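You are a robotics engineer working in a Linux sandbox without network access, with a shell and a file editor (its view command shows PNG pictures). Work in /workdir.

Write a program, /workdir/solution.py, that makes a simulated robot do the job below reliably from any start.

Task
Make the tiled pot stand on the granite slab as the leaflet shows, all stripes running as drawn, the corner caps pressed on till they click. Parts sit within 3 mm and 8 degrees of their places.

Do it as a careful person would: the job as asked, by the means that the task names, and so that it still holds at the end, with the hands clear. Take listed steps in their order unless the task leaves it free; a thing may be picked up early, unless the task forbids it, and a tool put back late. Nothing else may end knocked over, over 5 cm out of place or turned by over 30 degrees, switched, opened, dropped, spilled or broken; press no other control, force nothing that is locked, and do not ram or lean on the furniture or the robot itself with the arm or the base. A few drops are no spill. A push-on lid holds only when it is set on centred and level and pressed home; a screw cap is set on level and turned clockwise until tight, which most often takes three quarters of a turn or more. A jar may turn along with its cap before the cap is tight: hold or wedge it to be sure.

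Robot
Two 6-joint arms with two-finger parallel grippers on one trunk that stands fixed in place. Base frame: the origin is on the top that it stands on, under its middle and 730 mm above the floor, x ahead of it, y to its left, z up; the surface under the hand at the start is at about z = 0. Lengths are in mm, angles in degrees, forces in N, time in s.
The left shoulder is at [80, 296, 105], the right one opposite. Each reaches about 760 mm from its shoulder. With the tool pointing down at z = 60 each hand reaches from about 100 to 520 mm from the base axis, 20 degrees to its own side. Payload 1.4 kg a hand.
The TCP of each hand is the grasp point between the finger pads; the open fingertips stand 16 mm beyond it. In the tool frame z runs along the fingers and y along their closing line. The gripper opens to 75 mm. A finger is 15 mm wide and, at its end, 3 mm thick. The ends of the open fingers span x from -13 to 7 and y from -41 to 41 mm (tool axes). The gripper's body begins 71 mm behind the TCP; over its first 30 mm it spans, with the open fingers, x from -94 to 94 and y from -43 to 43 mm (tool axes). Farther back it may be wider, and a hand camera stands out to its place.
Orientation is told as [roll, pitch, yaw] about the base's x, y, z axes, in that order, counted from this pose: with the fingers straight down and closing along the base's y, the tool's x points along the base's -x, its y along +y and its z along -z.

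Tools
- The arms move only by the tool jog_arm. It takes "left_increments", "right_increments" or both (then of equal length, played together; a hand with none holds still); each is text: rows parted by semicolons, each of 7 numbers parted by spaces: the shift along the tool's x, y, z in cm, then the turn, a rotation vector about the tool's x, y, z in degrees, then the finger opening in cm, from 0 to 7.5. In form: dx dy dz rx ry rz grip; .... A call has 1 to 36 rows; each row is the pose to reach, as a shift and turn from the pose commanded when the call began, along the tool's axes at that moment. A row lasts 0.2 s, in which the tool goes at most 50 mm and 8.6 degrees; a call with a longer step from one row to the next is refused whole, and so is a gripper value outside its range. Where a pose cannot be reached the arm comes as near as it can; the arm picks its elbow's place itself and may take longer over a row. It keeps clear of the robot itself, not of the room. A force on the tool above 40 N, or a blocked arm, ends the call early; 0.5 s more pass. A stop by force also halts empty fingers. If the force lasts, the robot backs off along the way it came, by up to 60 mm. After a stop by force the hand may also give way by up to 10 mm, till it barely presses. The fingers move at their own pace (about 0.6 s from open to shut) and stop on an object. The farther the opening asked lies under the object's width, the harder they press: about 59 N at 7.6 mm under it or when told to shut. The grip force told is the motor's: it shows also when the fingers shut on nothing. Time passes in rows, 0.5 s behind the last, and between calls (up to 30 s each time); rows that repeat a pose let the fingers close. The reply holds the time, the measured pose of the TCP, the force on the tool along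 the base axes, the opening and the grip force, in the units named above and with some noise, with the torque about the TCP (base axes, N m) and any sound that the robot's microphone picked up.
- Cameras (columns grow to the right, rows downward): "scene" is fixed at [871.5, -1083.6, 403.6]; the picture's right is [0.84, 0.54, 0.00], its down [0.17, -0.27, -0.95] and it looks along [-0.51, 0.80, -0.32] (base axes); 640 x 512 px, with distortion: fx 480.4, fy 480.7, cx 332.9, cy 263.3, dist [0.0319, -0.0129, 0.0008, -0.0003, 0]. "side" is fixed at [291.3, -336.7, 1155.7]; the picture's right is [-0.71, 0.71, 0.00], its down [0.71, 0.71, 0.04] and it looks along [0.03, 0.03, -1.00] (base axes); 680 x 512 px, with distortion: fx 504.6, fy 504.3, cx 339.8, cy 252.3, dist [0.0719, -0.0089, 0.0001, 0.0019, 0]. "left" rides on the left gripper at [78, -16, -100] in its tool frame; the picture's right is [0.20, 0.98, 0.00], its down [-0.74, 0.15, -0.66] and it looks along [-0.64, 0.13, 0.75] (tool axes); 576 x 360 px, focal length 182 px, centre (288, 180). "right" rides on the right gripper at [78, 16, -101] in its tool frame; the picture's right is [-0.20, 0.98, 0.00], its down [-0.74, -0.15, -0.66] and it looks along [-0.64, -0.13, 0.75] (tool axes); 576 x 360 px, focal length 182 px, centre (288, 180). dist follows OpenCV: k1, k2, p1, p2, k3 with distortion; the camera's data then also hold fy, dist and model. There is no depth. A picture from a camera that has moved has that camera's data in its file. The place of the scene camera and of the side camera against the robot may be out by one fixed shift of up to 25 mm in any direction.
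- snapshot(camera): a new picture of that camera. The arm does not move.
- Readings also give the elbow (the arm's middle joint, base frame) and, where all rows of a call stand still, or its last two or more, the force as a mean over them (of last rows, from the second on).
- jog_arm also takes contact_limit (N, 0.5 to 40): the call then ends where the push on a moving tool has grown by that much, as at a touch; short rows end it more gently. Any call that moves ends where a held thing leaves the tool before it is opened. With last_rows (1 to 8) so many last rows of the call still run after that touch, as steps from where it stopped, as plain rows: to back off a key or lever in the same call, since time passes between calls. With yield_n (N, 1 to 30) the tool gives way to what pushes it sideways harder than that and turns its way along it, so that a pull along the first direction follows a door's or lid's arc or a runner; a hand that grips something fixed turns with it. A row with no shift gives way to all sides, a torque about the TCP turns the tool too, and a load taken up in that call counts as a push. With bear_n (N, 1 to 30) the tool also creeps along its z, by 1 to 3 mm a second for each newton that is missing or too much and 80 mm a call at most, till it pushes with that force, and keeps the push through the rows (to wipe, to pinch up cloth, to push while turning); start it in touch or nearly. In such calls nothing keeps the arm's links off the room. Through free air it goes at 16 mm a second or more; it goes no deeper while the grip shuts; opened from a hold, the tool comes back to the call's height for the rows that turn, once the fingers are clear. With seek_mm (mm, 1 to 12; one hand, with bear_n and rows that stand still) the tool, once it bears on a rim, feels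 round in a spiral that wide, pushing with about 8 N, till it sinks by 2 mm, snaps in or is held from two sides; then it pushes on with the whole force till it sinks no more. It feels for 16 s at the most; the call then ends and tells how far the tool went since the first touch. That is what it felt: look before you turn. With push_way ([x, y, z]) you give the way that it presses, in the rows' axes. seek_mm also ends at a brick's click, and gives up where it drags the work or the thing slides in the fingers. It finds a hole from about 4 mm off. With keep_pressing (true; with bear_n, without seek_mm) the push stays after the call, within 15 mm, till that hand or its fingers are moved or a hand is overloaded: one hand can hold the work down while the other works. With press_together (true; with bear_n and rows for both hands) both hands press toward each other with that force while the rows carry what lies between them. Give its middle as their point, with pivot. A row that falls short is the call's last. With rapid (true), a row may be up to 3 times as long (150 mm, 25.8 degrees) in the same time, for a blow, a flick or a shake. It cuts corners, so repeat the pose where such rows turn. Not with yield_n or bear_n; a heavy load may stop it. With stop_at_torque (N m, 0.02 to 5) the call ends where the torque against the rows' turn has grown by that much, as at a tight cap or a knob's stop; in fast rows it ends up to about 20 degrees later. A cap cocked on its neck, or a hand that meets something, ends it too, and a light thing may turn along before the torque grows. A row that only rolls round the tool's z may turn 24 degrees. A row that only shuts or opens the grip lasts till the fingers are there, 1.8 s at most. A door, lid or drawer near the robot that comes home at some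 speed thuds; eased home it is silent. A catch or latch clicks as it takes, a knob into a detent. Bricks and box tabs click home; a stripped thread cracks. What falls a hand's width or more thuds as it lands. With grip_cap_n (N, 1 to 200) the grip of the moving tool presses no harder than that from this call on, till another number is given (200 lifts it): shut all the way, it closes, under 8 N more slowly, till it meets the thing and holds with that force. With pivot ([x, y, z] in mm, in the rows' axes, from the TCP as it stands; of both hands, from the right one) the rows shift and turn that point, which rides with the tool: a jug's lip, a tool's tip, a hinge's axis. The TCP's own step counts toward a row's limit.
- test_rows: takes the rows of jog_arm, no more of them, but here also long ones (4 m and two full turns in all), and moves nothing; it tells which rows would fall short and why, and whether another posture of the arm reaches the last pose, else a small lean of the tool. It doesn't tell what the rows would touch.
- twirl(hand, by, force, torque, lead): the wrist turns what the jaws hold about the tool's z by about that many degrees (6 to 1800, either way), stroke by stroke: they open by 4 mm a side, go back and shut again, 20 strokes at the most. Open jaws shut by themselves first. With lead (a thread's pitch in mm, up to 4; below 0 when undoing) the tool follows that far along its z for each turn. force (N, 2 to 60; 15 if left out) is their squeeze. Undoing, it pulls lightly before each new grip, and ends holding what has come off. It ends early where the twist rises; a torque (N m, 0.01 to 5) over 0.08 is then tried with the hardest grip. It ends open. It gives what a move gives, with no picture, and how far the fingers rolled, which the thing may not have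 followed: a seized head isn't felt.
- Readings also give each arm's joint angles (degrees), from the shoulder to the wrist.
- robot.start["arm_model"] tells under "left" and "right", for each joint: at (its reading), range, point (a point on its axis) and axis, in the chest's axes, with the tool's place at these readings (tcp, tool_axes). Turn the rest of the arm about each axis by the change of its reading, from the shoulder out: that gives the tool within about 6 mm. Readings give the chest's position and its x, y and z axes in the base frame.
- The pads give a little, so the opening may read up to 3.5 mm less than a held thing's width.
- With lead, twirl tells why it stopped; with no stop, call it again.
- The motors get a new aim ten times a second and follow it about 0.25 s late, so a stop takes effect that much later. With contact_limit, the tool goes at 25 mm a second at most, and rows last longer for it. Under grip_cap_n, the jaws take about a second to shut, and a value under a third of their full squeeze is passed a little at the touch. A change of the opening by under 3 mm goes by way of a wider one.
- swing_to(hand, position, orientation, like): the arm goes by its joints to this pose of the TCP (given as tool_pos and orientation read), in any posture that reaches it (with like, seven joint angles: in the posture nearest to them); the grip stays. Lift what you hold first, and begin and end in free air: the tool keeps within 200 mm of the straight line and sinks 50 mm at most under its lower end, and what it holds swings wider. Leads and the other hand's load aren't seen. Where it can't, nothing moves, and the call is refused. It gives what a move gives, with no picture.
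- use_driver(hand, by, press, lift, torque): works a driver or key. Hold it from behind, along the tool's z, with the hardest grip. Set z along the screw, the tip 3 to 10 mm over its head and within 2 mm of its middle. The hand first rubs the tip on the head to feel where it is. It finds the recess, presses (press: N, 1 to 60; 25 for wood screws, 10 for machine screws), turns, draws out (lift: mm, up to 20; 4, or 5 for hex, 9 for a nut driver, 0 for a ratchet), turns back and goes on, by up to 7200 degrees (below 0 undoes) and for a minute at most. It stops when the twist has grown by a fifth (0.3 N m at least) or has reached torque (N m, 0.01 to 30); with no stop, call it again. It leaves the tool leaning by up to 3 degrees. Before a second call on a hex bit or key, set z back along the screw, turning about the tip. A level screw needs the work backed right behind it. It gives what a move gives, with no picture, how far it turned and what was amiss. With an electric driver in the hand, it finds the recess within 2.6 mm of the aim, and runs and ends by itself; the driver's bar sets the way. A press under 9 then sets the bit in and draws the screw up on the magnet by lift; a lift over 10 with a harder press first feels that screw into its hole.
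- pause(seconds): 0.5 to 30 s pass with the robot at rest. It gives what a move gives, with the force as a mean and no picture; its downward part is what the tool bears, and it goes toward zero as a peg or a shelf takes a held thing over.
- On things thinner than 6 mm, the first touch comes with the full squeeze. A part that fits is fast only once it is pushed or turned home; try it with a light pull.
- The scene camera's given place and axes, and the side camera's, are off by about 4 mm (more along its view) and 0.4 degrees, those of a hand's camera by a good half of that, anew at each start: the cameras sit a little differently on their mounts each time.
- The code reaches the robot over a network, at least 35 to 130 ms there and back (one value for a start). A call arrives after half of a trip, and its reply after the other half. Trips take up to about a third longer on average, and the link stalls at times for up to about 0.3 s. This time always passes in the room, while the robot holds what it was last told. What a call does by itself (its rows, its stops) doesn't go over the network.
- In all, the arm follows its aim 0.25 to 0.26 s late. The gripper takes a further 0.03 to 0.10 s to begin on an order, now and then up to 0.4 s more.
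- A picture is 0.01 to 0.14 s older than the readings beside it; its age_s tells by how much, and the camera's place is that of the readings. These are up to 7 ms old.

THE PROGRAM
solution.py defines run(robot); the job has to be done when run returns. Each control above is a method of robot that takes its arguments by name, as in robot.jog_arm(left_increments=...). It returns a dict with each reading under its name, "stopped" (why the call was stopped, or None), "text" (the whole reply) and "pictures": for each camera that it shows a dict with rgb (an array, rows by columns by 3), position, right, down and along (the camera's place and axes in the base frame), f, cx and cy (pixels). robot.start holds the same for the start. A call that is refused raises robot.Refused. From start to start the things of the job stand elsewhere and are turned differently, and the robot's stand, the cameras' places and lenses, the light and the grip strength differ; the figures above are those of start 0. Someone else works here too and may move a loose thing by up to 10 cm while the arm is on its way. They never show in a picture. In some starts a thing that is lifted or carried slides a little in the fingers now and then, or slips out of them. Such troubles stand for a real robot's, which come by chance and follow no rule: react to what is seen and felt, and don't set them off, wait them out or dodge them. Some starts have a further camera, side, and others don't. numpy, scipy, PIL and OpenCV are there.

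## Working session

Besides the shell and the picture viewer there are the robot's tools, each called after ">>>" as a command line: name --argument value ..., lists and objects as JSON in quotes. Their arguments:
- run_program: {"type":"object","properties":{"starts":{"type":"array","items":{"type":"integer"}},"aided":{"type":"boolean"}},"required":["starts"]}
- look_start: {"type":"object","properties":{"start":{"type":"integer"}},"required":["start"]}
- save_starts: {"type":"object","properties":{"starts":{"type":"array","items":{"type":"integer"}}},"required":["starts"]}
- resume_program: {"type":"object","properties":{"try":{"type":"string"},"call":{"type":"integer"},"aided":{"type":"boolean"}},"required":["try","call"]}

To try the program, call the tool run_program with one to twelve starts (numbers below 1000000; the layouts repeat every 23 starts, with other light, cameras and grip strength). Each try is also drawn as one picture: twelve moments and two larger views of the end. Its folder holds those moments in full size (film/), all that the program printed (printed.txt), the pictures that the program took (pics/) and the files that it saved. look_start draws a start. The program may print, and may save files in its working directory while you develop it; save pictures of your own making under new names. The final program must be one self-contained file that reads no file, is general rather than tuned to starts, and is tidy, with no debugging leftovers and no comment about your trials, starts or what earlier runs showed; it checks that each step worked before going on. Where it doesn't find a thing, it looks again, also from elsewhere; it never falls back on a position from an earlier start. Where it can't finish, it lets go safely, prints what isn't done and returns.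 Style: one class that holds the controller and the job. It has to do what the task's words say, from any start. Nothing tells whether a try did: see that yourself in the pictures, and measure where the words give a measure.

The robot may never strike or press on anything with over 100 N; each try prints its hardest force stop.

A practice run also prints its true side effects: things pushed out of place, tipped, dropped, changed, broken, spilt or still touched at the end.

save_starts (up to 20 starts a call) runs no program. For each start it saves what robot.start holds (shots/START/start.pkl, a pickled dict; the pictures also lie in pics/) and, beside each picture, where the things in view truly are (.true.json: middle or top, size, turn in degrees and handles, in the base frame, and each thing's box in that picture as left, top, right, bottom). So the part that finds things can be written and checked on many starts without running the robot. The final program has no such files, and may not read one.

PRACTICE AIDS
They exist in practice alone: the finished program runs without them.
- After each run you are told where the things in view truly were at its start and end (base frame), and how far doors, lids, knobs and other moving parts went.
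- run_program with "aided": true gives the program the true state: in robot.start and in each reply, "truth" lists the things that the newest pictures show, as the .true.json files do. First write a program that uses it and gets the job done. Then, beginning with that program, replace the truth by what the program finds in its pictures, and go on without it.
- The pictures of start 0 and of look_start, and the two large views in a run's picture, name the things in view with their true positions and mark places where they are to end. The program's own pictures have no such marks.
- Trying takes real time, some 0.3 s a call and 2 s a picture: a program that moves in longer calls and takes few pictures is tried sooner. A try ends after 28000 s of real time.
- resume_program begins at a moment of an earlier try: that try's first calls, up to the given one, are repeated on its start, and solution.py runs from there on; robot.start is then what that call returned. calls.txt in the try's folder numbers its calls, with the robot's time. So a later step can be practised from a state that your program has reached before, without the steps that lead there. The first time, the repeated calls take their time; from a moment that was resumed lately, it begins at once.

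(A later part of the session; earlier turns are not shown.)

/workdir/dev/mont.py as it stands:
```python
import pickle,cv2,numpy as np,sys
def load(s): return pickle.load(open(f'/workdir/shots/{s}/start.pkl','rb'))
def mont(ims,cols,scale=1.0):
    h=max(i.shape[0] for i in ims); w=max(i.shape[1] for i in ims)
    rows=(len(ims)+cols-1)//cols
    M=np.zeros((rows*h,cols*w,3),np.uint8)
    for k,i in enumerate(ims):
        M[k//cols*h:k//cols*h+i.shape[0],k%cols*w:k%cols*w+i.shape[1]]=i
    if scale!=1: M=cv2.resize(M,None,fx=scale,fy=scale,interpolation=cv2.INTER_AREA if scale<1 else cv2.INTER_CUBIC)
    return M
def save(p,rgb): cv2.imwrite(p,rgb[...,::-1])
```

View /workdir/dev/a.png

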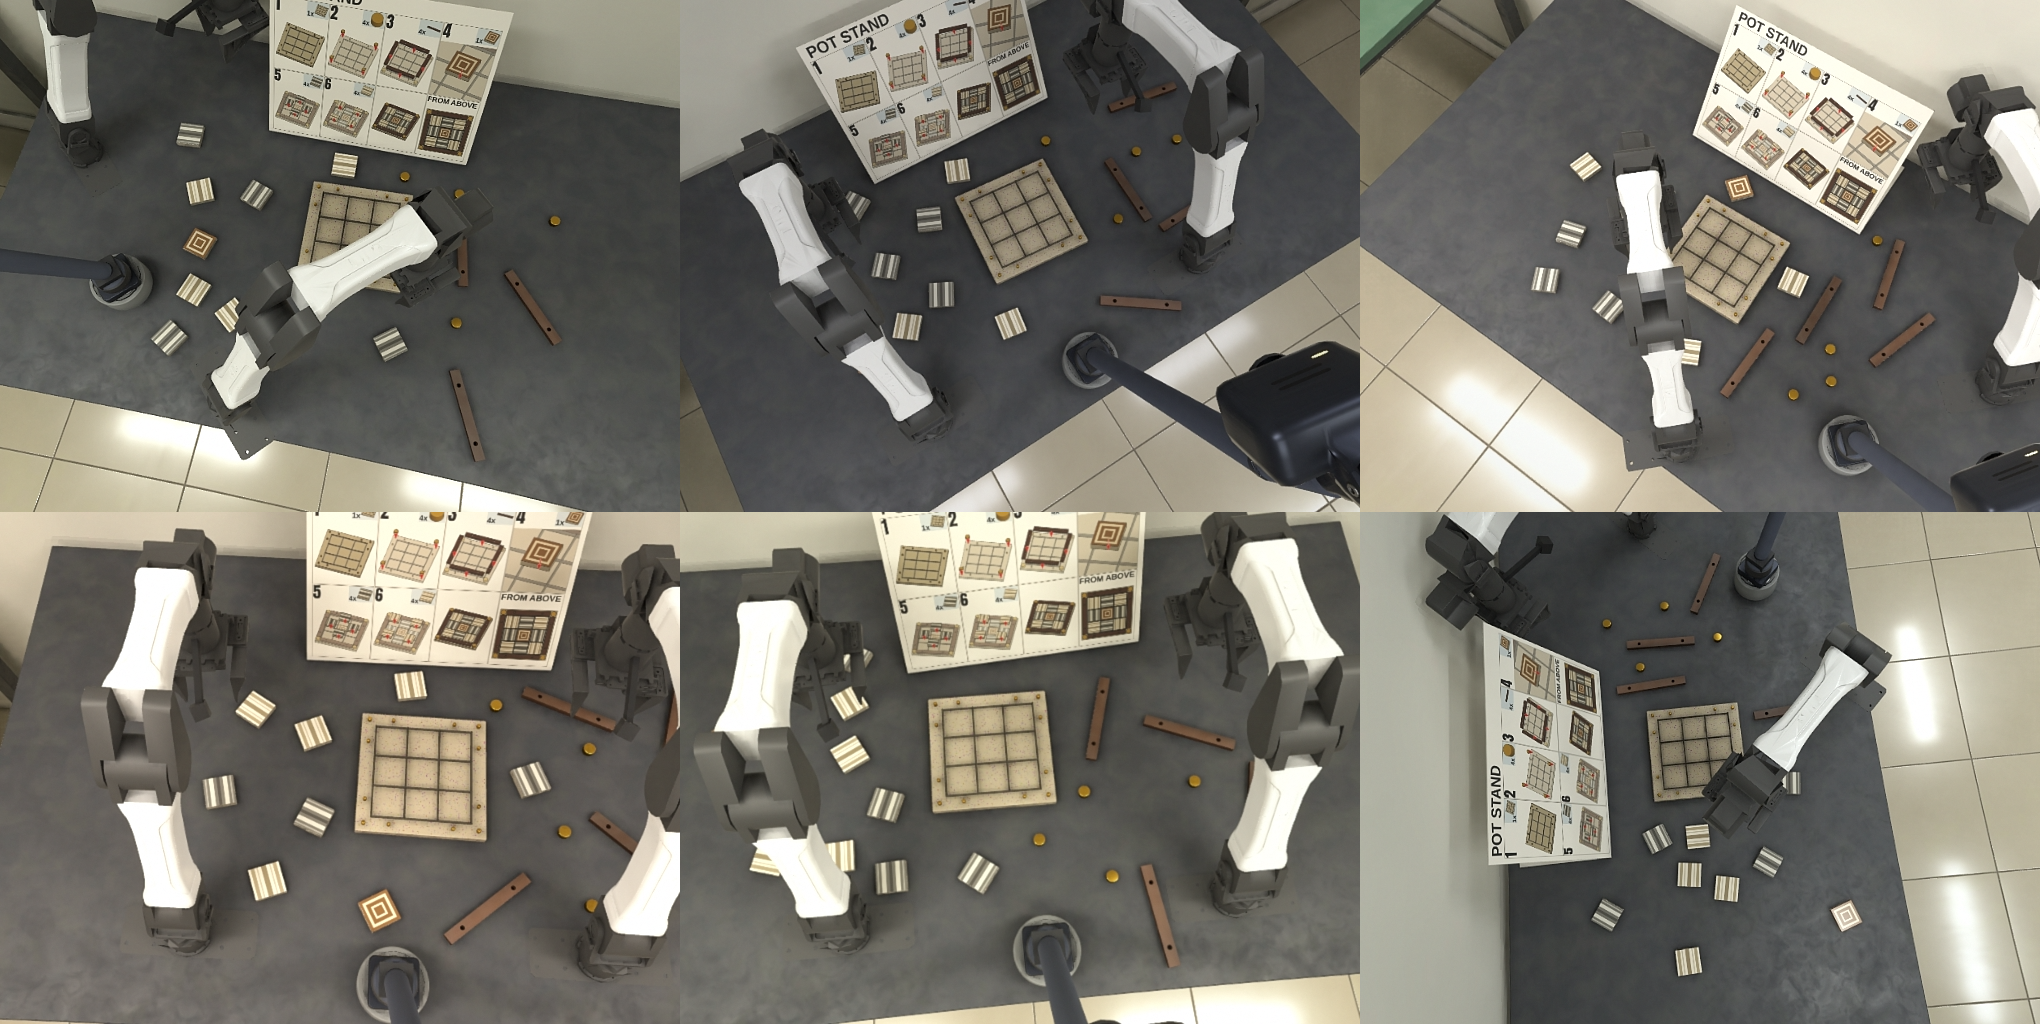

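View /workdir/dev/b.png

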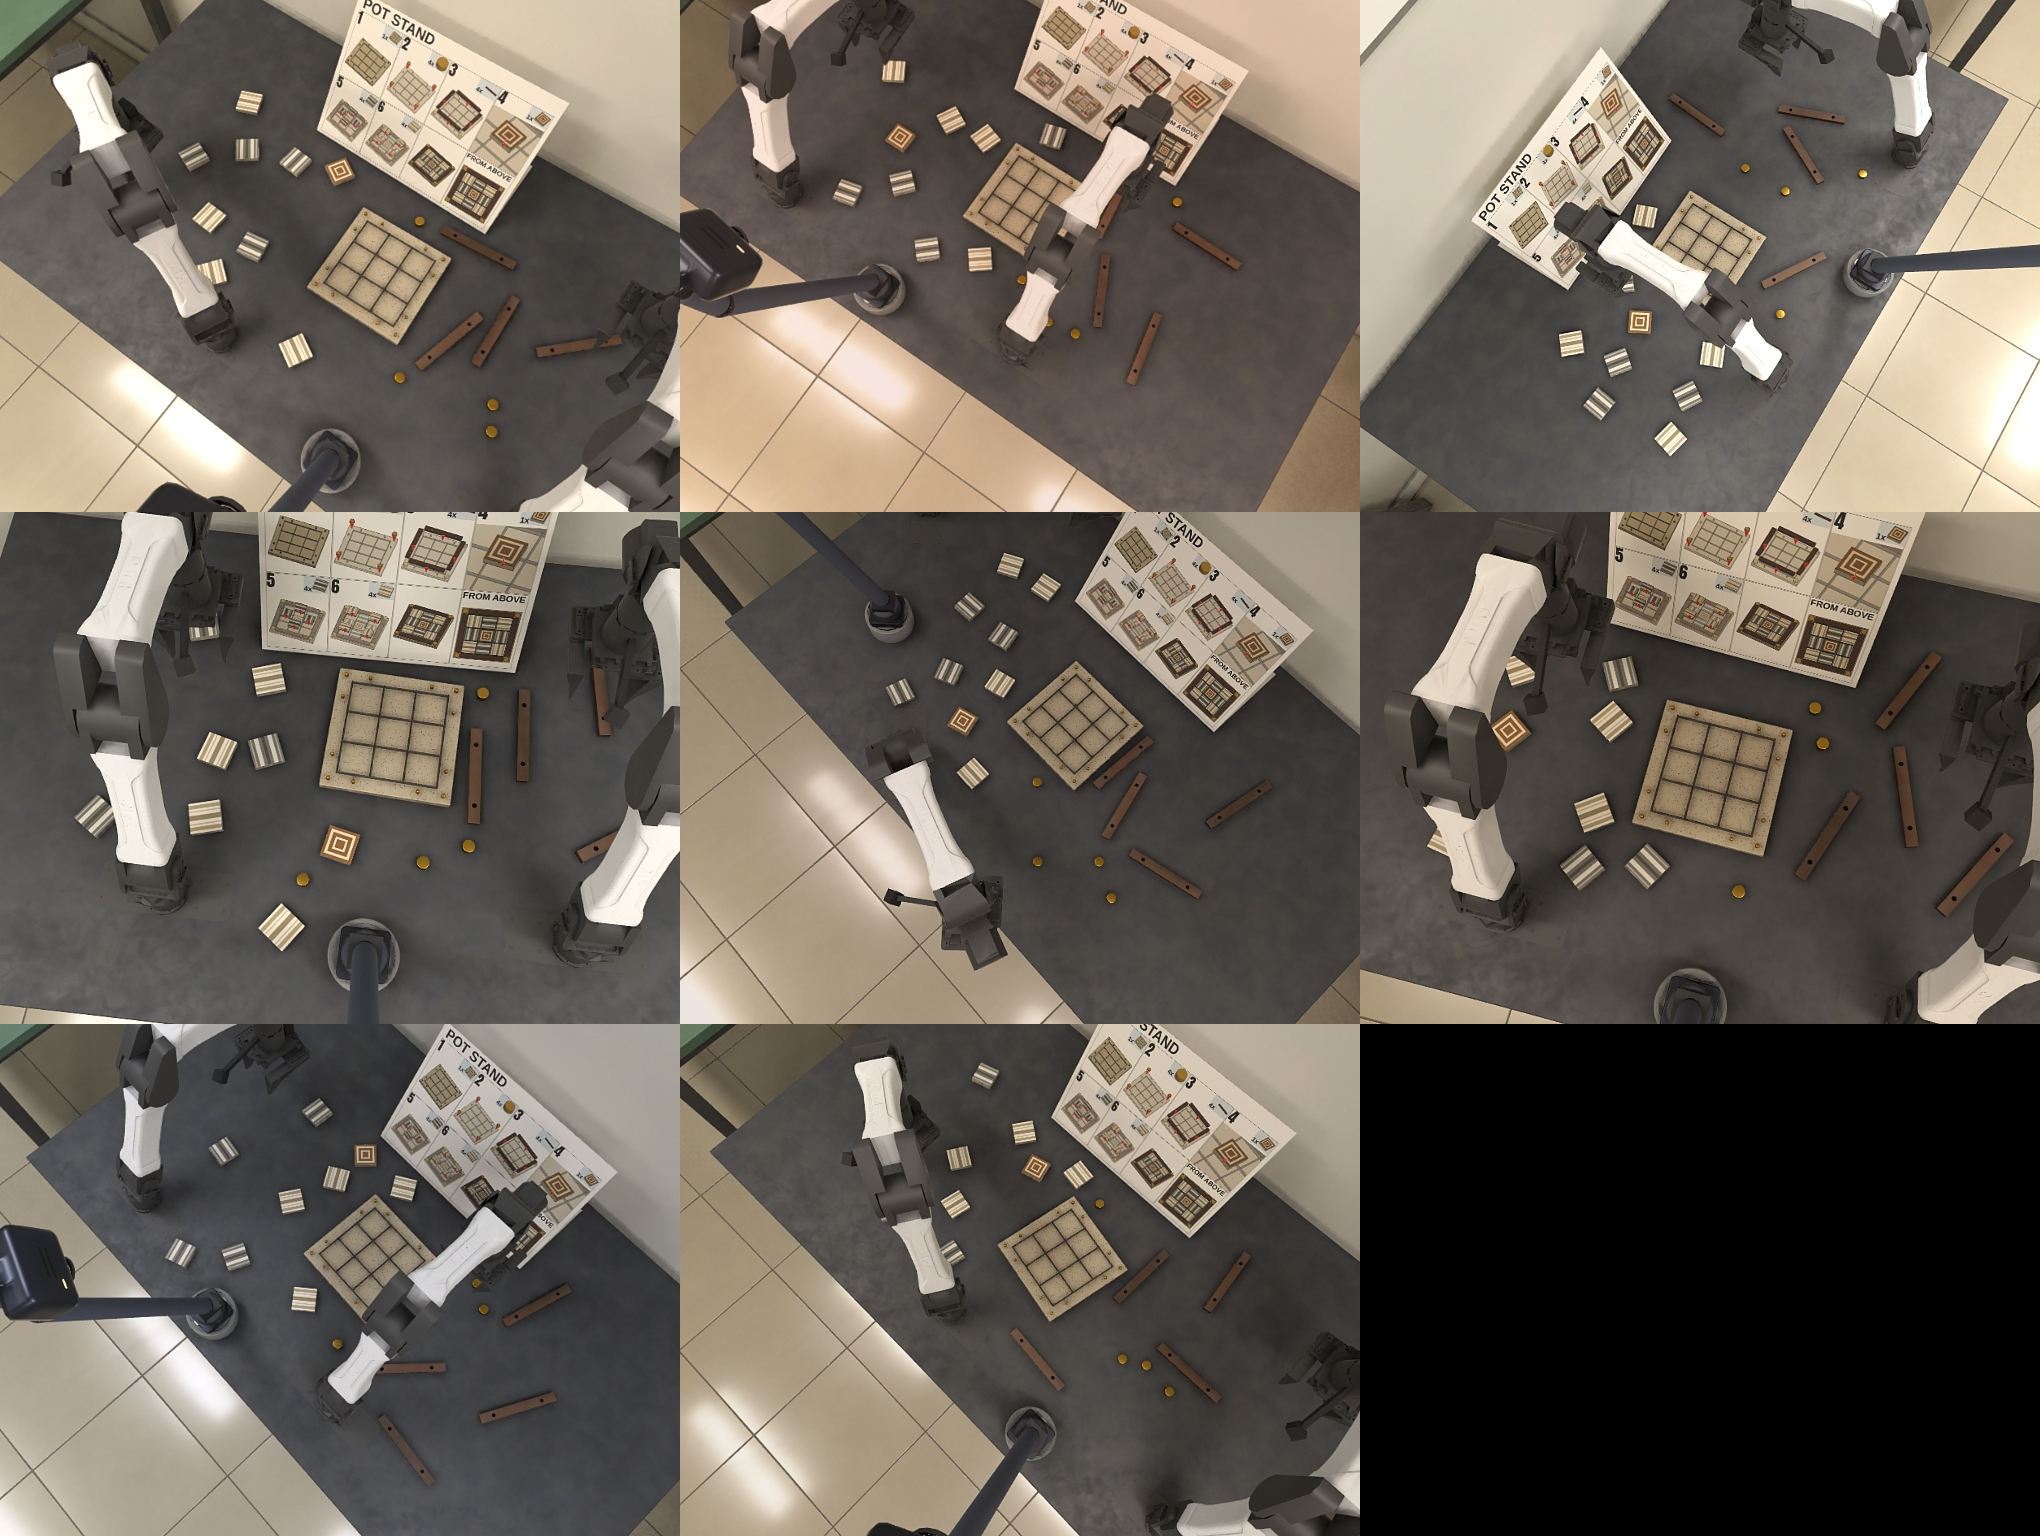

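>>> save_starts --starts '[20,21,22,23,24,25,26,27,28,29,30,31,32,33,34,35,36,37,38,39]'

```text
shots/20: start.pkl, pics/000_scene.true.json, pics/000_right.true.json, pics/000_left.true.json, pics/000_side.true.json
shots/21: start.pkl, pics/000_scene.true.json, pics/000_right.true.json, pics/000_left.true.json, pics/000_side.true.json
shots/22: start.pkl, pics/000_scene.true.json, pics/000_right.true.json, pics/000_left.true.json, pics/000_side.true.json
shots/23: start.pkl, pics/000_scene.true.json, pics/000_right.true.json, pics/000_left.true.json, pics/000_side.true.json
shots/24: start.pkl, pics/000_scene.true.json, pics/000_right.true.json, pics/000_left.true.json, pics/000_side.true.json
shots/25: start.pkl, pics/000_scene.true.json, pics/000_right.true.json, pics/000_left.true.json, pics/000_side.true.json
shots/26: start.pkl, pics/000_scene.true.json, pics/000_right.true.json, pics/000_left.true.json, pics/000_side.true.json
shots/27: start.pkl, pics/000_scene.true.json, pics/000_right.true.json, pics/000_left.true.json, pics/000_side.true.json
shots/28: start.pkl, pics/000_scene.true.json, pics/000_right.true.json, pics/000_left.true.json, pics/000_side.true.json
shots/29: start.pkl, pics/000_scene.true.json, pics/000_right.true.json, pics/000_left.true.json, pics/000_side.true.json
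shots/30: start.pkl, pics/000_scene.true.json, pics/000_right.true.json, pics/000_left.true.json, pics/000_side.true.json
shots/31: start.pkl, pics/000_scene.true.json, pics/000_right.true.json, pics/000_left.true.json, pics/000_side.true.json
shots/32: start.pkl, pics/000_scene.true.json, pics/000_right.true.json, pics/000_left.true.json, pics/000_side.true.json
shots/33: start.pkl, pics/000_scene.true.json, pics/000_right.true.json, pics/000_left.true.json, pics/000_side.true.json
shots/34: start.pkl, pics/000_scene.true.json, pics/000_right.true.json, pics/000_left.true.json, pics/000_side.true.json
shots/35: start.pkl, pics/000_scene.true.json, pics/000_right.true.json, pics/000_left.true.json, pics/000_side.true.json
shots/36: start.pkl, pics/000_scene.true.json, pics/000_right.true.json, pics/000_left.true.json, pics/000_side.true.json
shots/37: start.pkl, pics/000_scene.true.json, pics/000_right.true.json, pics/000_left.true.json, pics/000_side.true.json
shots/38: start.pkl, pics/000_scene.true.json, pics/000_right.true.json, pics/000_left.true.json, pics/000_side.true.json
shots/39: start.pkl, pics/000_scene.true.json, pics/000_right.true.json, pics/000_left.true.json, pics/000_side.true.json
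```

```bash
cd /workdir/dev; cat >> mont.py <<'E'
import json,glob
def truth(s):
    out=[]
    for f in glob.glob(f'/workdir/shots/{s}/pics/*.true.json'):
        for t in json.load(open(f))['things']:
            if not any(o['name']==t['name'] and o['centre']==t['centre'] for o in out): out.append(t)
    return out
E
python3 -c "
from mont import *
import collections
for s in range(40):
    T=truth(s); d=load(s)
    sl=[t for t in T if 'slab' in t['name']]
    print(s,list(d['pictures'])[3:],[(t['centre'][:2],t['yaw']) for t in sl],dict(collections.Counter(t['name'][:9] for t in T)))
print(set((t['name'],tuple(t['size'])) for s in range(40) for t in truth(s)))
print(set(k for s in range(40) for t in truth(s) for k in t))
"
python3 - <<'E'
import sys; sys.path.insert(0,'/workdir/dev')
from mont import *
# SIFT-align leaflet
ref=load(9)['pictures']['side']['rgb']
ref=load(8)['pictures']['side']['rgb']
src=np.float32([[1738-1360,5],[1932-1360,110],[1860-1360,234],[1693-1360,135]])
W,H=800,580
M=cv2.getPerspectiveTransform(src,np.float32([[0,0],[W,0],[W,H],[0,H]]))
R=cv2.warpPerspective(ref,M,(W,H),flags=cv2.INTER_CUBIC)
sift=cv2.SIFT_create(contrastThreshold=0.02)
k0,d0=sift.detectAndCompute(cv2.cvtColor(R,cv2.COLOR_RGB2GRAY),None)
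outs=[];acc=[]
for s in range(40):
    im=load(s)['pictures']['side']['rgb']
    im2=cv2.resize(im,None,fx=3,fy=3,interpolation=cv2.INTER_CUBIC)
    k,d=sift.detectAndCompute(cv2.cvtColor(im2,cv2.COLOR_RGB2GRAY),None)
    m=[a for a,b in cv2.BFMatcher().knnMatch(d0,d,k=2) if a.distance<0.8*b.distance]
    Hm,inl=cv2.findHomography(np.float32([k[a.trainIdx].pt for a in m]),np.float32([k0[a.queryIdx].pt for a in m]),cv2.RANSAC,3)
    w=cv2.warpPerspective(im2,Hm,(W,H),flags=cv2.INTER_CUBIC)
    o=w[330:570,580:800].copy(); cv2.putText(o,str(s),(0,20),0,0.7,(255,0,0),2)
    outs.append(o);acc.append(w)
    
save('/workdir/dev/a.png',mont(outs,8))
save('/workdir/dev/b.png',cv2.resize(np.median(np.array(acc),axis=0).astype(np.uint8),None,fx=2,fy=2,interpolation=cv2.INTER_CUBIC))
E
```

```text
0 ['side'] [([354.0, -350.0], -101.0)] {'granite s': 1, 'brown cen': 1, 'grey stri': 4, 'cream str': 4, 'walnut ed': 4, 'brass cor': 2}
1 ['side'] [([418.0, 169.0], -136.0)] {'granite s': 1, 'brown cen': 1, 'grey stri': 4, 'cream str': 4, 'walnut ed': 4, 'brass cor': 2}
2 ['side'] [([330.0, -50.0], -90.0)] {'granite s': 1, 'brown cen': 1, 'grey stri': 4, 'cream str': 4, 'walnut ed': 4, 'brass cor': 2}
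3 ['side'] [([465.0, -181.0], -132.0)] {'granite s': 1, 'brown cen': 1, 'grey stri': 4, 'cream str': 4, 'walnut ed': 4, 'brass cor': 2}
4 ['side'] [([295.0, -52.0], -1.0)] {'granite s': 1, 'brown cen': 1, 'grey stri': 4, 'cream str': 4, 'walnut ed': 4, 'brass cor': 2}
5 ['side'] [([400.0, -145.0], -45.0)] {'granite s': 1, 'brown cen': 1, 'grey stri': 4, 'cream str': 4, 'walnut ed': 4, 'brass cor': 2}
6 ['side'] [([424.0, -164.0], -43.0)] {'granite s': 1, 'brown cen': 1, 'grey stri': 4, 'cream str': 4, 'walnut ed': 4, 'brass cor': 2}
7 ['side'] [([310.0, -39.0], -95.0)] {'granite s': 1, 'brown cen': 1, 'grey stri': 4, 'cream str': 4, 'walnut ed': 4, 'brass cor': 2}
8 ['side'] [([403.0, 154.0], -133.0)] {'granite s': 1, 'brown cen': 1, 'grey stri': 4, 'cream str': 4, 'walnut ed': 4, 'brass cor': 2}
9 ['side'] [([325.0, -41.0], -91.0)] {'granite s': 1, 'brown cen': 1, 'grey stri': 4, 'cream str': 4, 'walnut ed': 4, 'brass cor': 2}
10 ['side'] [([336.0, 58.0], -91.0)] {'granite s': 1, 'brown cen': 1, 'grey stri': 4, 'cream str': 4, 'walnut ed': 4, 'brass cor': 2}
11 ['side'] [([410.0, 156.0], -135.0)] {'granite s': 1, 'brown cen': 1, 'grey stri': 4, 'cream str': 4, 'walnut ed': 4, 'brass cor': 2}
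12 ['side'] [([333.0, 122.0], -88.0)] {'granite s': 1, 'brown cen': 1, 'grey stri': 4, 'cream str': 4, 'walnut ed': 4, 'brass cor': 2}
13 ['side'] [([330.0, -150.0], -90.0)] {'granite s': 1, 'brown cen': 1, 'grey stri': 4, 'cream str': 4, 'walnut ed': 4, 'brass cor': 2}
14 ['side'] [([330.0, 150.0], -90.0)] {'granite s': 1, 'brown cen': 1, 'grey stri': 4, 'cream str': 4, 'walnut ed': 4, 'brass cor': 2}
15 ['side'] [([343.0, -11.0], 177.0)] {'granite s': 1, 'brown cen': 1, 'grey stri': 4, 'cream str': 4, 'walnut ed': 4, 'brass cor': 2}
16 ['side'] [([410.0, -226.0], -45.0)] {'granite s': 1, 'brown cen': 1, 'grey stri': 4, 'cream str': 4, 'walnut ed': 4, 'brass cor': 2}
17 ['side'] [([330.0, 50.0], -90.0)] {'granite s': 1, 'brown cen': 1, 'grey stri': 4, 'cream str': 4, 'walnut ed': 4, 'brass cor': 2}
18 ['side'] [([322.0, -133.0], -92.0)] {'granite s': 1, 'brown cen': 1, 'grey stri': 4, 'cream str': 4, 'walnut ed': 4, 'brass cor': 2}
19 ['side'] [([310.0, 205.0], -102.0)] {'granite s': 1, 'brown cen': 1, 'grey stri': 4, 'cream str': 4, 'walnut ed': 4, 'brass cor': 2}
20 ['side'] [([330.0, 150.0], -90.0)] {'granite s': 1, 'brown cen': 1, 'grey stri': 4, 'cream str': 4, 'walnut ed': 4, 'brass cor': 2}
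21 ['side'] [([331.0, 47.0], -91.0)] {'granite s': 1, 'brown cen': 1, 'grey stri': 4, 'cream str': 4, 'walnut ed': 4, 'brass cor': 2}
22 ['side'] [([323.0, -141.0], -86.0)] {'granite s': 1, 'brown cen': 1, 'grey stri': 4, 'cream str': 4, 'walnut ed': 4, 'brass cor': 2}
23 ['side'] [([354.0, -350.0], -101.0)] {'granite s': 1, 'brown cen': 1, 'grey stri': 4, 'cream str': 4, 'walnut ed': 4, 'brass cor': 2}
24 ['side'] [([418.0, 169.0], -136.0)] {'granite s': 1, 'brown cen': 1, 'grey stri': 4, 'cream str': 4, 'walnut ed': 4, 'brass cor': 2}
25 ['side'] [([330.0, -50.0], -90.0)] {'granite s': 1, 'brown cen': 1, 'grey stri': 4, 'cream str': 4, 'walnut ed': 4, 'brass cor': 2}
26 ['side'] [([465.0, -181.0], -132.0)] {'granite s': 1, 'brown cen': 1, 'grey stri': 4, 'cream str': 4, 'walnut ed': 4, 'brass cor': 2}
27 ['side'] [([295.0, -52.0], -1.0)] {'granite s': 1, 'brown cen': 1, 'grey stri': 4, 'cream str': 4, 'walnut ed': 4, 'brass cor': 2}
28 ['side'] [([400.0, -145.0], -45.0)] {'granite s': 1, 'brown cen': 1, 'grey stri': 4, 'cream str': 4, 'walnut ed': 4, 'brass cor': 2}
29 ['side'] [([424.0, -164.0], -43.0)] {'granite s': 1, 'brown cen': 1, 'grey stri': 4, 'cream str': 4, 'walnut ed': 4, 'brass cor': 2}
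30 ['side'] [([310.0, -39.0], -95.0)] {'granite s': 1, 'brown cen': 1, 'grey stri': 4, 'cream str': 4, 'walnut ed': 4, 'brass cor': 2}
31 ['side'] [([403.0, 154.0], -133.0)] {'granite s': 1, 'brown cen': 1, 'grey stri': 4, 'cream str': 4, 'walnut ed': 4, 'brass cor': 2}
32 ['side'] [([325.0, -41.0], -91.0)] {'granite s': 1, 'brown cen': 1, 'grey stri': 4, 'cream str': 4, 'walnut ed': 4, 'brass cor': 2}
33 ['side'] [([336.0, 58.0], -91.0)] {'granite s': 1, 'brown cen': 1, 'grey stri': 4, 'cream str': 4, 'walnut ed': 4, 'brass cor': 2}
34 ['side'] [([410.0, 156.0], -135.0)] {'granite s': 1, 'brown cen': 1, 'grey stri': 4, 'cream str': 4, 'walnut ed': 4, 'brass cor': 2}
35 ['side'] [([333.0, 122.0], -88.0)] {'granite s': 1, 'brown cen': 1, 'grey stri': 4, 'cream str': 4, 'walnut ed': 4, 'brass cor': 2}
36 ['side'] [([330.0, -150.0], -90.0)] {'granite s': 1, 'brown cen': 1, 'grey stri': 4, 'cream str': 4, 'walnut ed': 4, 'brass cor': 2}
37 ['side'] [([330.0, 150.0], -90.0)] {'granite s': 1, 'brown cen': 1, 'grey stri': 4, 'cream str': 4, 'walnut ed': 4, 'brass cor': 2}
38 ['side'] [([343.0, -11.0], 177.0)] {'granite s': 1, 'brown cen': 1, 'grey stri': 4, 'cream str': 4, 'walnut ed': 4, 'brass cor': 2}
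39 ['side'] [([410.0, -226.0], -45.0)] {'granite s': 1, 'brown cen': 1, 'grey stri': 4, 'cream str': 4, 'walnut ed': 4, 'brass cor': 2}
{('brass corner cap', (19.0, 19.0, 11.0)), ('granite slab', (204.0, 204.0, 24.0)), ('grey striped tile', (48.0, 48.0, 11.0)), ('walnut edge strip', (156.0, 18.0, 11.0)), ('cream striped tile', (48.0, 48.0, 11.0)), ('brown centre tile', (48.0, 48.0, 11.0))}
{'box', 'tilt', 'foot_top_z', 'centre', 'yaw', 'name', 'size'}
```

View /workdir/dev/a.png

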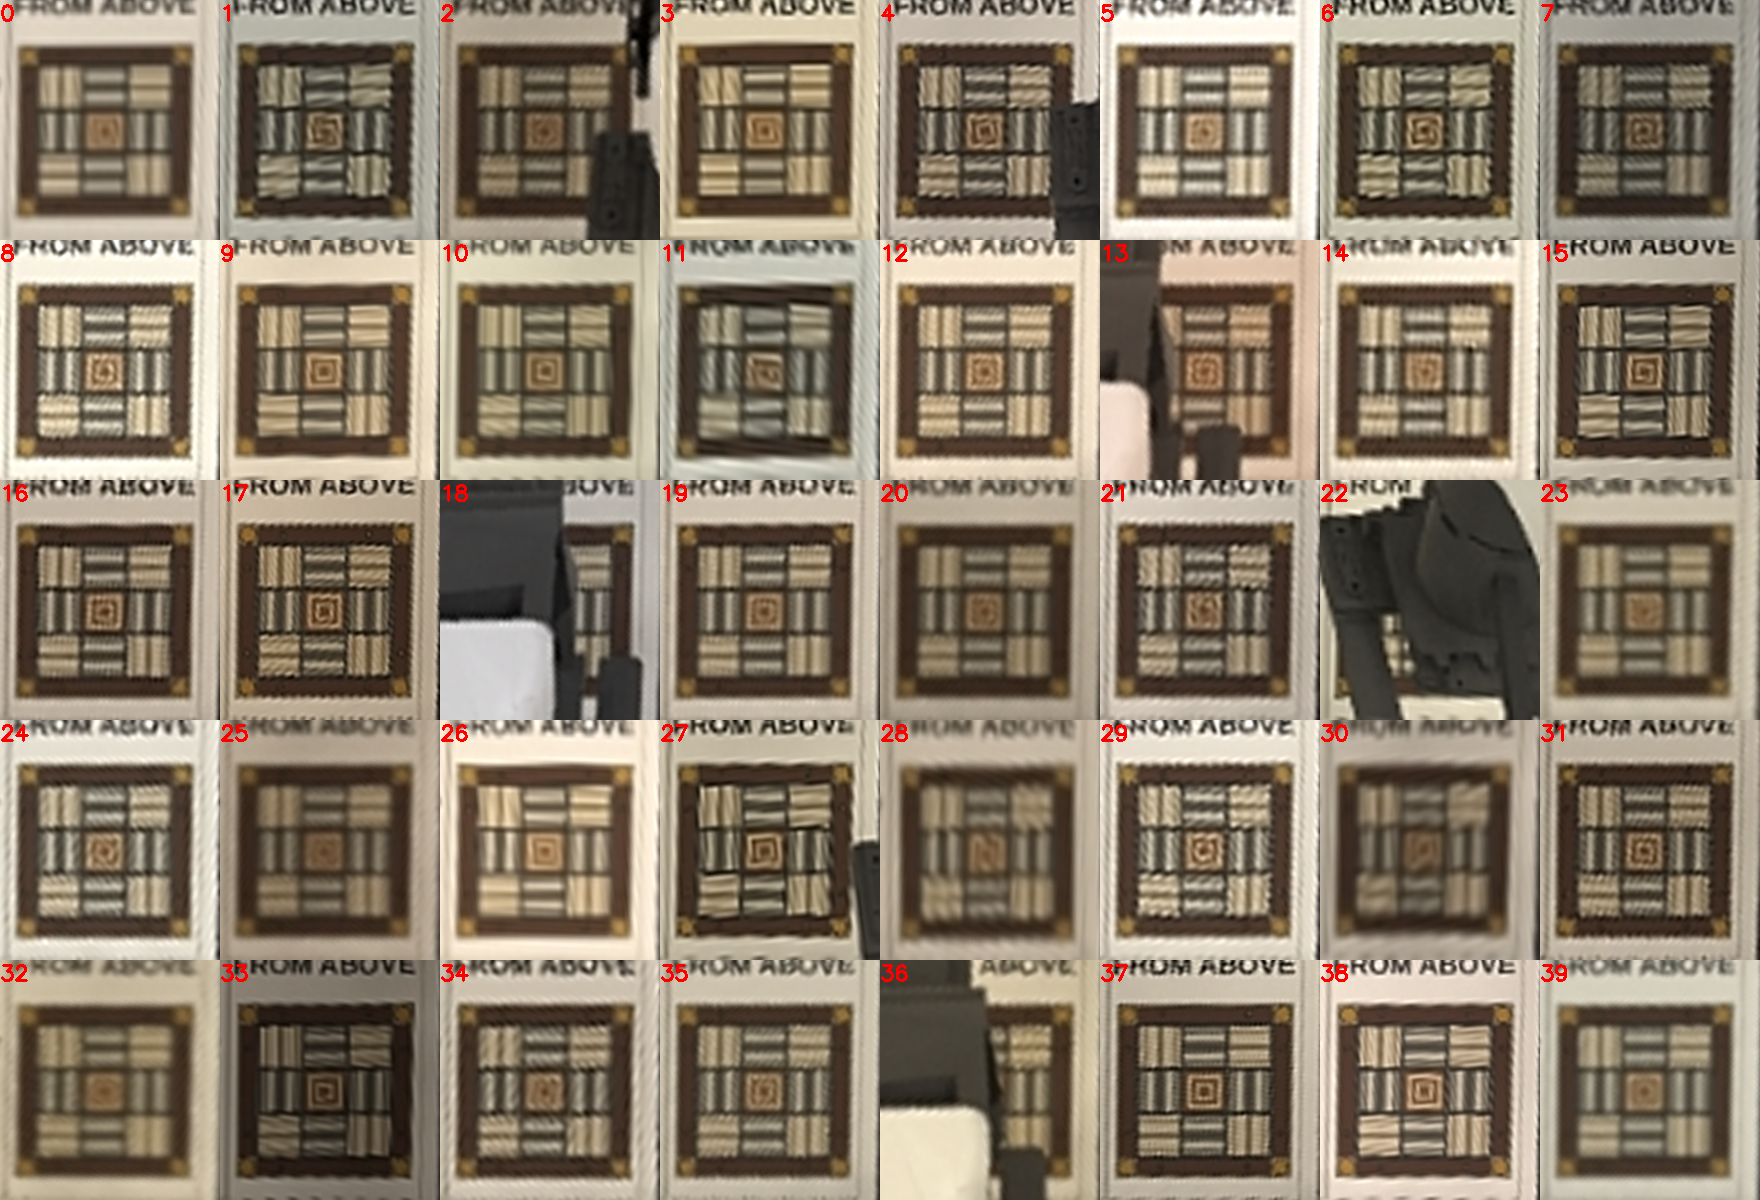

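View /workdir/dev/b.png

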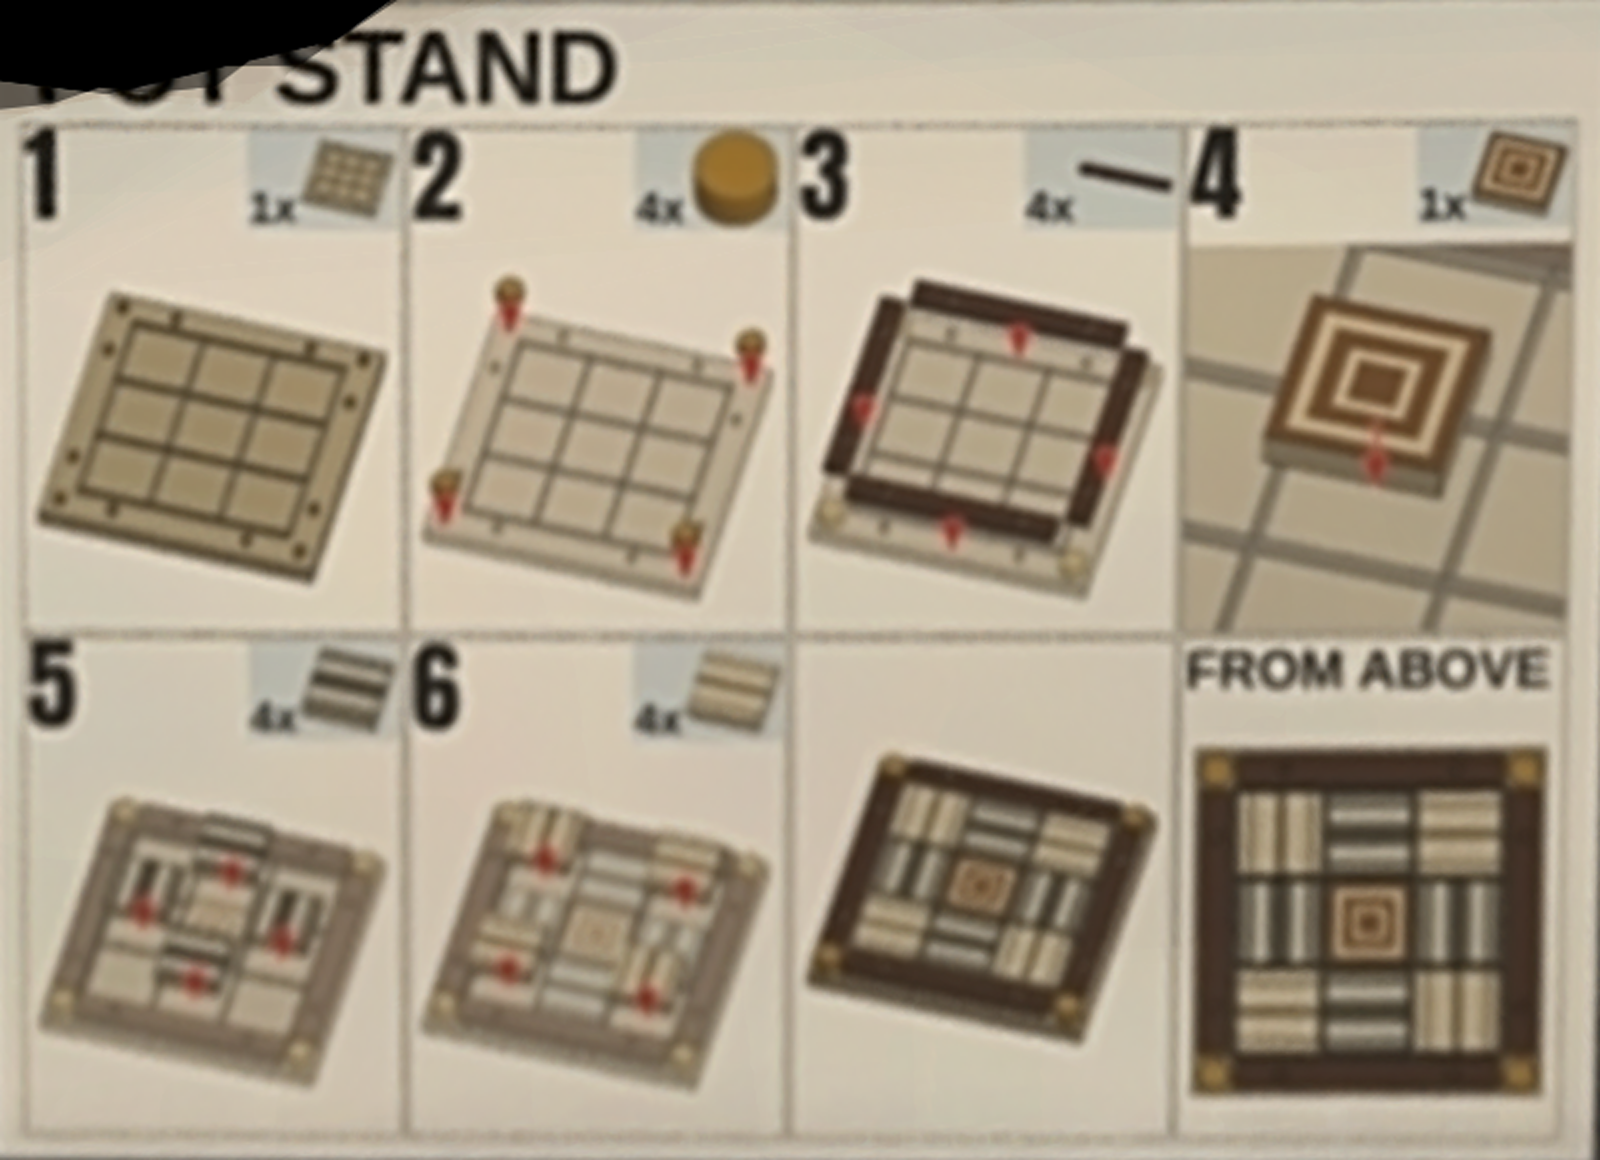

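```bash
cd /workdir/dev; python3 -c "
from mont import *
B={'L':np.array([60,300]),'R':np.array([60,-300])}
ims=[]
for s in range(23):
    T=truth(s)
    sl=[t for t in T if 'slab' in t['name']][0]
    d=lambda t,a:int(np.linalg.norm(np.array(t['centre'][:2])-B[a]))
    print(s,'slab',d(sl,'L'),d(sl,'R'),' '.join(t['name'][:2]+':%d/%d'%(d(t,'L'),d(t,'R')) for t in T if t is not sl))
    im=np.full((400,520,3),255,np.uint8)
    P=lambda p:(int(260-p[1]/3),int(340-p[0]/3))
    for a in B:
        cv2.circle(im,P(B[a]),15,(0,0,0),-1)
        for r in (160,480,560): cv2.circle(im,P(B[a]),r//3,(200,200,255),1)
    cv2.circle(im,P((0,0)),3,(0,0,0),-1)
    for t in T:
        c=np.array(t['centre'][:2]);y=np.radians(t['yaw']);u=np.array([np.cos(y),np.sin(y)]);v=np.array([-u[1],u[0]])
        q=[P(c+u*a*t['size'][0]/2+v*b*t['size'][1]/2) for a,b in((1,1),(1,-1),(-1,-1),(-1,1))]
        cv2.fillPoly(im,[np.array(q)],{'gra':(200,190,160),'bro':(200,100,0),'gre':(100,100,100),'cre':(230,200,120),'wal':(90,40,20),'bra':(255,0,0)}[t['name'][:3]])
    cv2.putText(im,str(s),(5,25),0,1,(0,0,0),2)
    ims.append(im)
save('a.png',mont(ims,5,0.78))
"
```

```text
0 slab 713 298 br:482/217 gr:310/518 gr:370/268 gr:415/185 gr:513/113 cr:512/416 cr:235/462 cr:400/433 cr:364/342 wa:890/536 wa:766/529 wa:984/502 wa:974/723 br:675/537 br:630/431
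1 slab 381 590 br:394/892 gr:213/622 gr:586/729 gr:385/823 gr:523/733 cr:564/893 cr:457/753 cr:663/817 cr:643/985 wa:338/386 wa:489/347 wa:367/300 wa:455/162 br:269/701 br:265/459
2 slab 442 367 br:542/493 gr:249/548 gr:339/510 gr:224/723 gr:221/381 cr:442/692 cr:328/283 cr:214/458 cr:405/577 wa:460/188 wa:632/311 wa:726/145 wa:804/420 br:680/446 br:618/438
3 slab 628 422 br:346/563 gr:323/417 gr:426/309 gr:326/303 gr:240/615 cr:454/389 cr:135/563 cr:497/121 cr:599/245 wa:776/360 wa:790/482 wa:851/580 wa:917/642 br:862/502 br:988/690
4 slab 423 341 br:304/506 gr:193/532 gr:291/717 gr:378/683 gr:287/641 cr:222/381 cr:110/629 cr:536/476 cr:392/579 wa:591/272 wa:675/246 wa:836/316 wa:796/440 br:621/443 br:662/437
5 slab 560 373 br:431/184 gr:179/549 gr:395/206 gr:330/298 gr:432/215 cr:303/521 cr:611/171 cr:657/550 cr:348/402 wa:843/445 wa:759/522 wa:1031/607 wa:964/738 br:757/433 br:572/218
6 slab 589 388 br:321/310 gr:739/307 gr:439/166 gr:371/405 gr:217/554 cr:385/221 cr:538/513 cr:258/421 cr:472/156 wa:724/488 wa:916/422 wa:796/524 wa:950/586 br:777/597 br:829/438
7 slab 421 361 br:156/663 gr:311/622 gr:393/547 gr:460/706 gr:232/515 cr:224/396 cr:480/823 cr:180/588 cr:500/522 wa:449/152 wa:597/196 wa:799/375 wa:657/102 br:532/173 br:609/395
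8 slab 372 569 br:537/626 gr:294/746 gr:416/886 gr:475/875 gr:463/785 cr:611/924 cr:169/578 cr:384/417 cr:498/742 wa:197/461 wa:373/348 wa:533/281 wa:471/182 br:308/302 br:231/375
9 slab 431 370 br:283/323 gr:581/280 gr:220/622 gr:281/742 gr:253/466 cr:134/498 cr:374/653 cr:535/512 cr:368/550 wa:444/169 wa:686/176 wa:706/399 wa:845/413 br:592/187 br:599/71
10 slab 367 452 br:395/877 gr:217/399 gr:101/537 gr:474/755 gr:205/573 cr:291/664 cr:173/732 cr:389/712 cr:116/625 wa:481/120 wa:678/152 wa:645/278 wa:537/360 br:419/188 br:606/190
11 slab 378 574 br:525/1004 gr:282/712 gr:737/905 gr:558/751 gr:457/847 cr:706/1000 cr:545/874 cr:493/757 cr:565/832 wa:436/405 wa:152/573 wa:422/306 wa:385/216 br:442/217 br:462/361
12 slab 325 502 br:415/743 gr:185/682 gr:394/802 gr:402/879 gr:392/928 cr:123/694 cr:146/468 cr:243/790 cr:521/982 wa:429/339 wa:528/521 wa:516/355 wa:664/369 br:512/219 br:451/587
13 slab 524 308 br:272/530 gr:131/496 gr:592/473 gr:250/435 gr:333/280 cr:364/685 cr:390/526 cr:446/201 cr:447/467 wa:704/366 wa:707/212 wa:828/259 wa:905/453 br:629/82 br:545/141
14 slab 308 524 br:304/723 gr:183/743 gr:382/717 gr:329/809 gr:368/889 cr:249/831 cr:131/644 cr:433/872 cr:449/621 wa:235/385 wa:614/239 wa:625/496 wa:510/239 br:132/480 br:472/376
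15 slab 420 404 br:266/365 gr:260/539 gr:296/780 gr:445/768 gr:158/731 cr:228/606 cr:182/422 cr:371/615 cr:122/573 wa:500/279 wa:601/320 wa:751/402 wa:689/178 br:384/240 br:456/198
16 slab 631 357 br:538/133 gr:280/359 gr:421/199 gr:467/135 gr:376/332 cr:345/484 cr:249/489 cr:477/246 cr:656/145 wa:831/464 wa:970/691 wa:988/582 wa:755/452 br:982/513 br:710/279
17 slab 367 442 br:272/728 gr:218/426 gr:126/513 gr:402/669 gr:409/862 cr:190/540 cr:134/714 cr:324/616 cr:378/784 wa:706/491 wa:493/276 wa:624/319 wa:695/230 br:346/292 br:777/475
18 slab 506 310 br:485/541 gr:151/450 gr:241/369 gr:196/599 gr:421/643 cr:316/439 cr:557/483 cr:414/481 cr:414/221 wa:889/360 wa:760/164 wa:858/460 wa:665/160 br:757/361 br:730/384
19 slab 267 563 br:374/782 gr:120/691 gr:461/1032 gr:264/859 gr:562/1042 cr:348/873 cr:441/874 cr:236/780 cr:417/741 wa:215/394 wa:419/490 wa:515/295 wa:597/506 br:430/300 br:405/664
20 slab 308 524 br:394/927 gr:171/637 gr:388/787 gr:221/812 gr:381/715 cr:306/841 cr:252/673 cr:128/490 cr:454/898 wa:449/414 wa:503/550 wa:673/360 wa:562/393 br:285/322 br:517/213
21 slab 370 440 br:240/635 gr:437/831 gr:352/684 gr:325/743 gr:97/648 cr:507/799 cr:271/817 cr:187/700 cr:325/594 wa:487/533 wa:592/327 wa:755/289 wa:692/374 br:441/185 br:516/380
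22 slab 513 307 br:262/602 gr:250/462 gr:441/652 gr:122/541 gr:415/504 cr:292/355 cr:338/389 cr:377/254 cr:451/157 wa:661/264 wa:878/288 wa:684/406 wa:869/411 br:582/437 br:571/121
```

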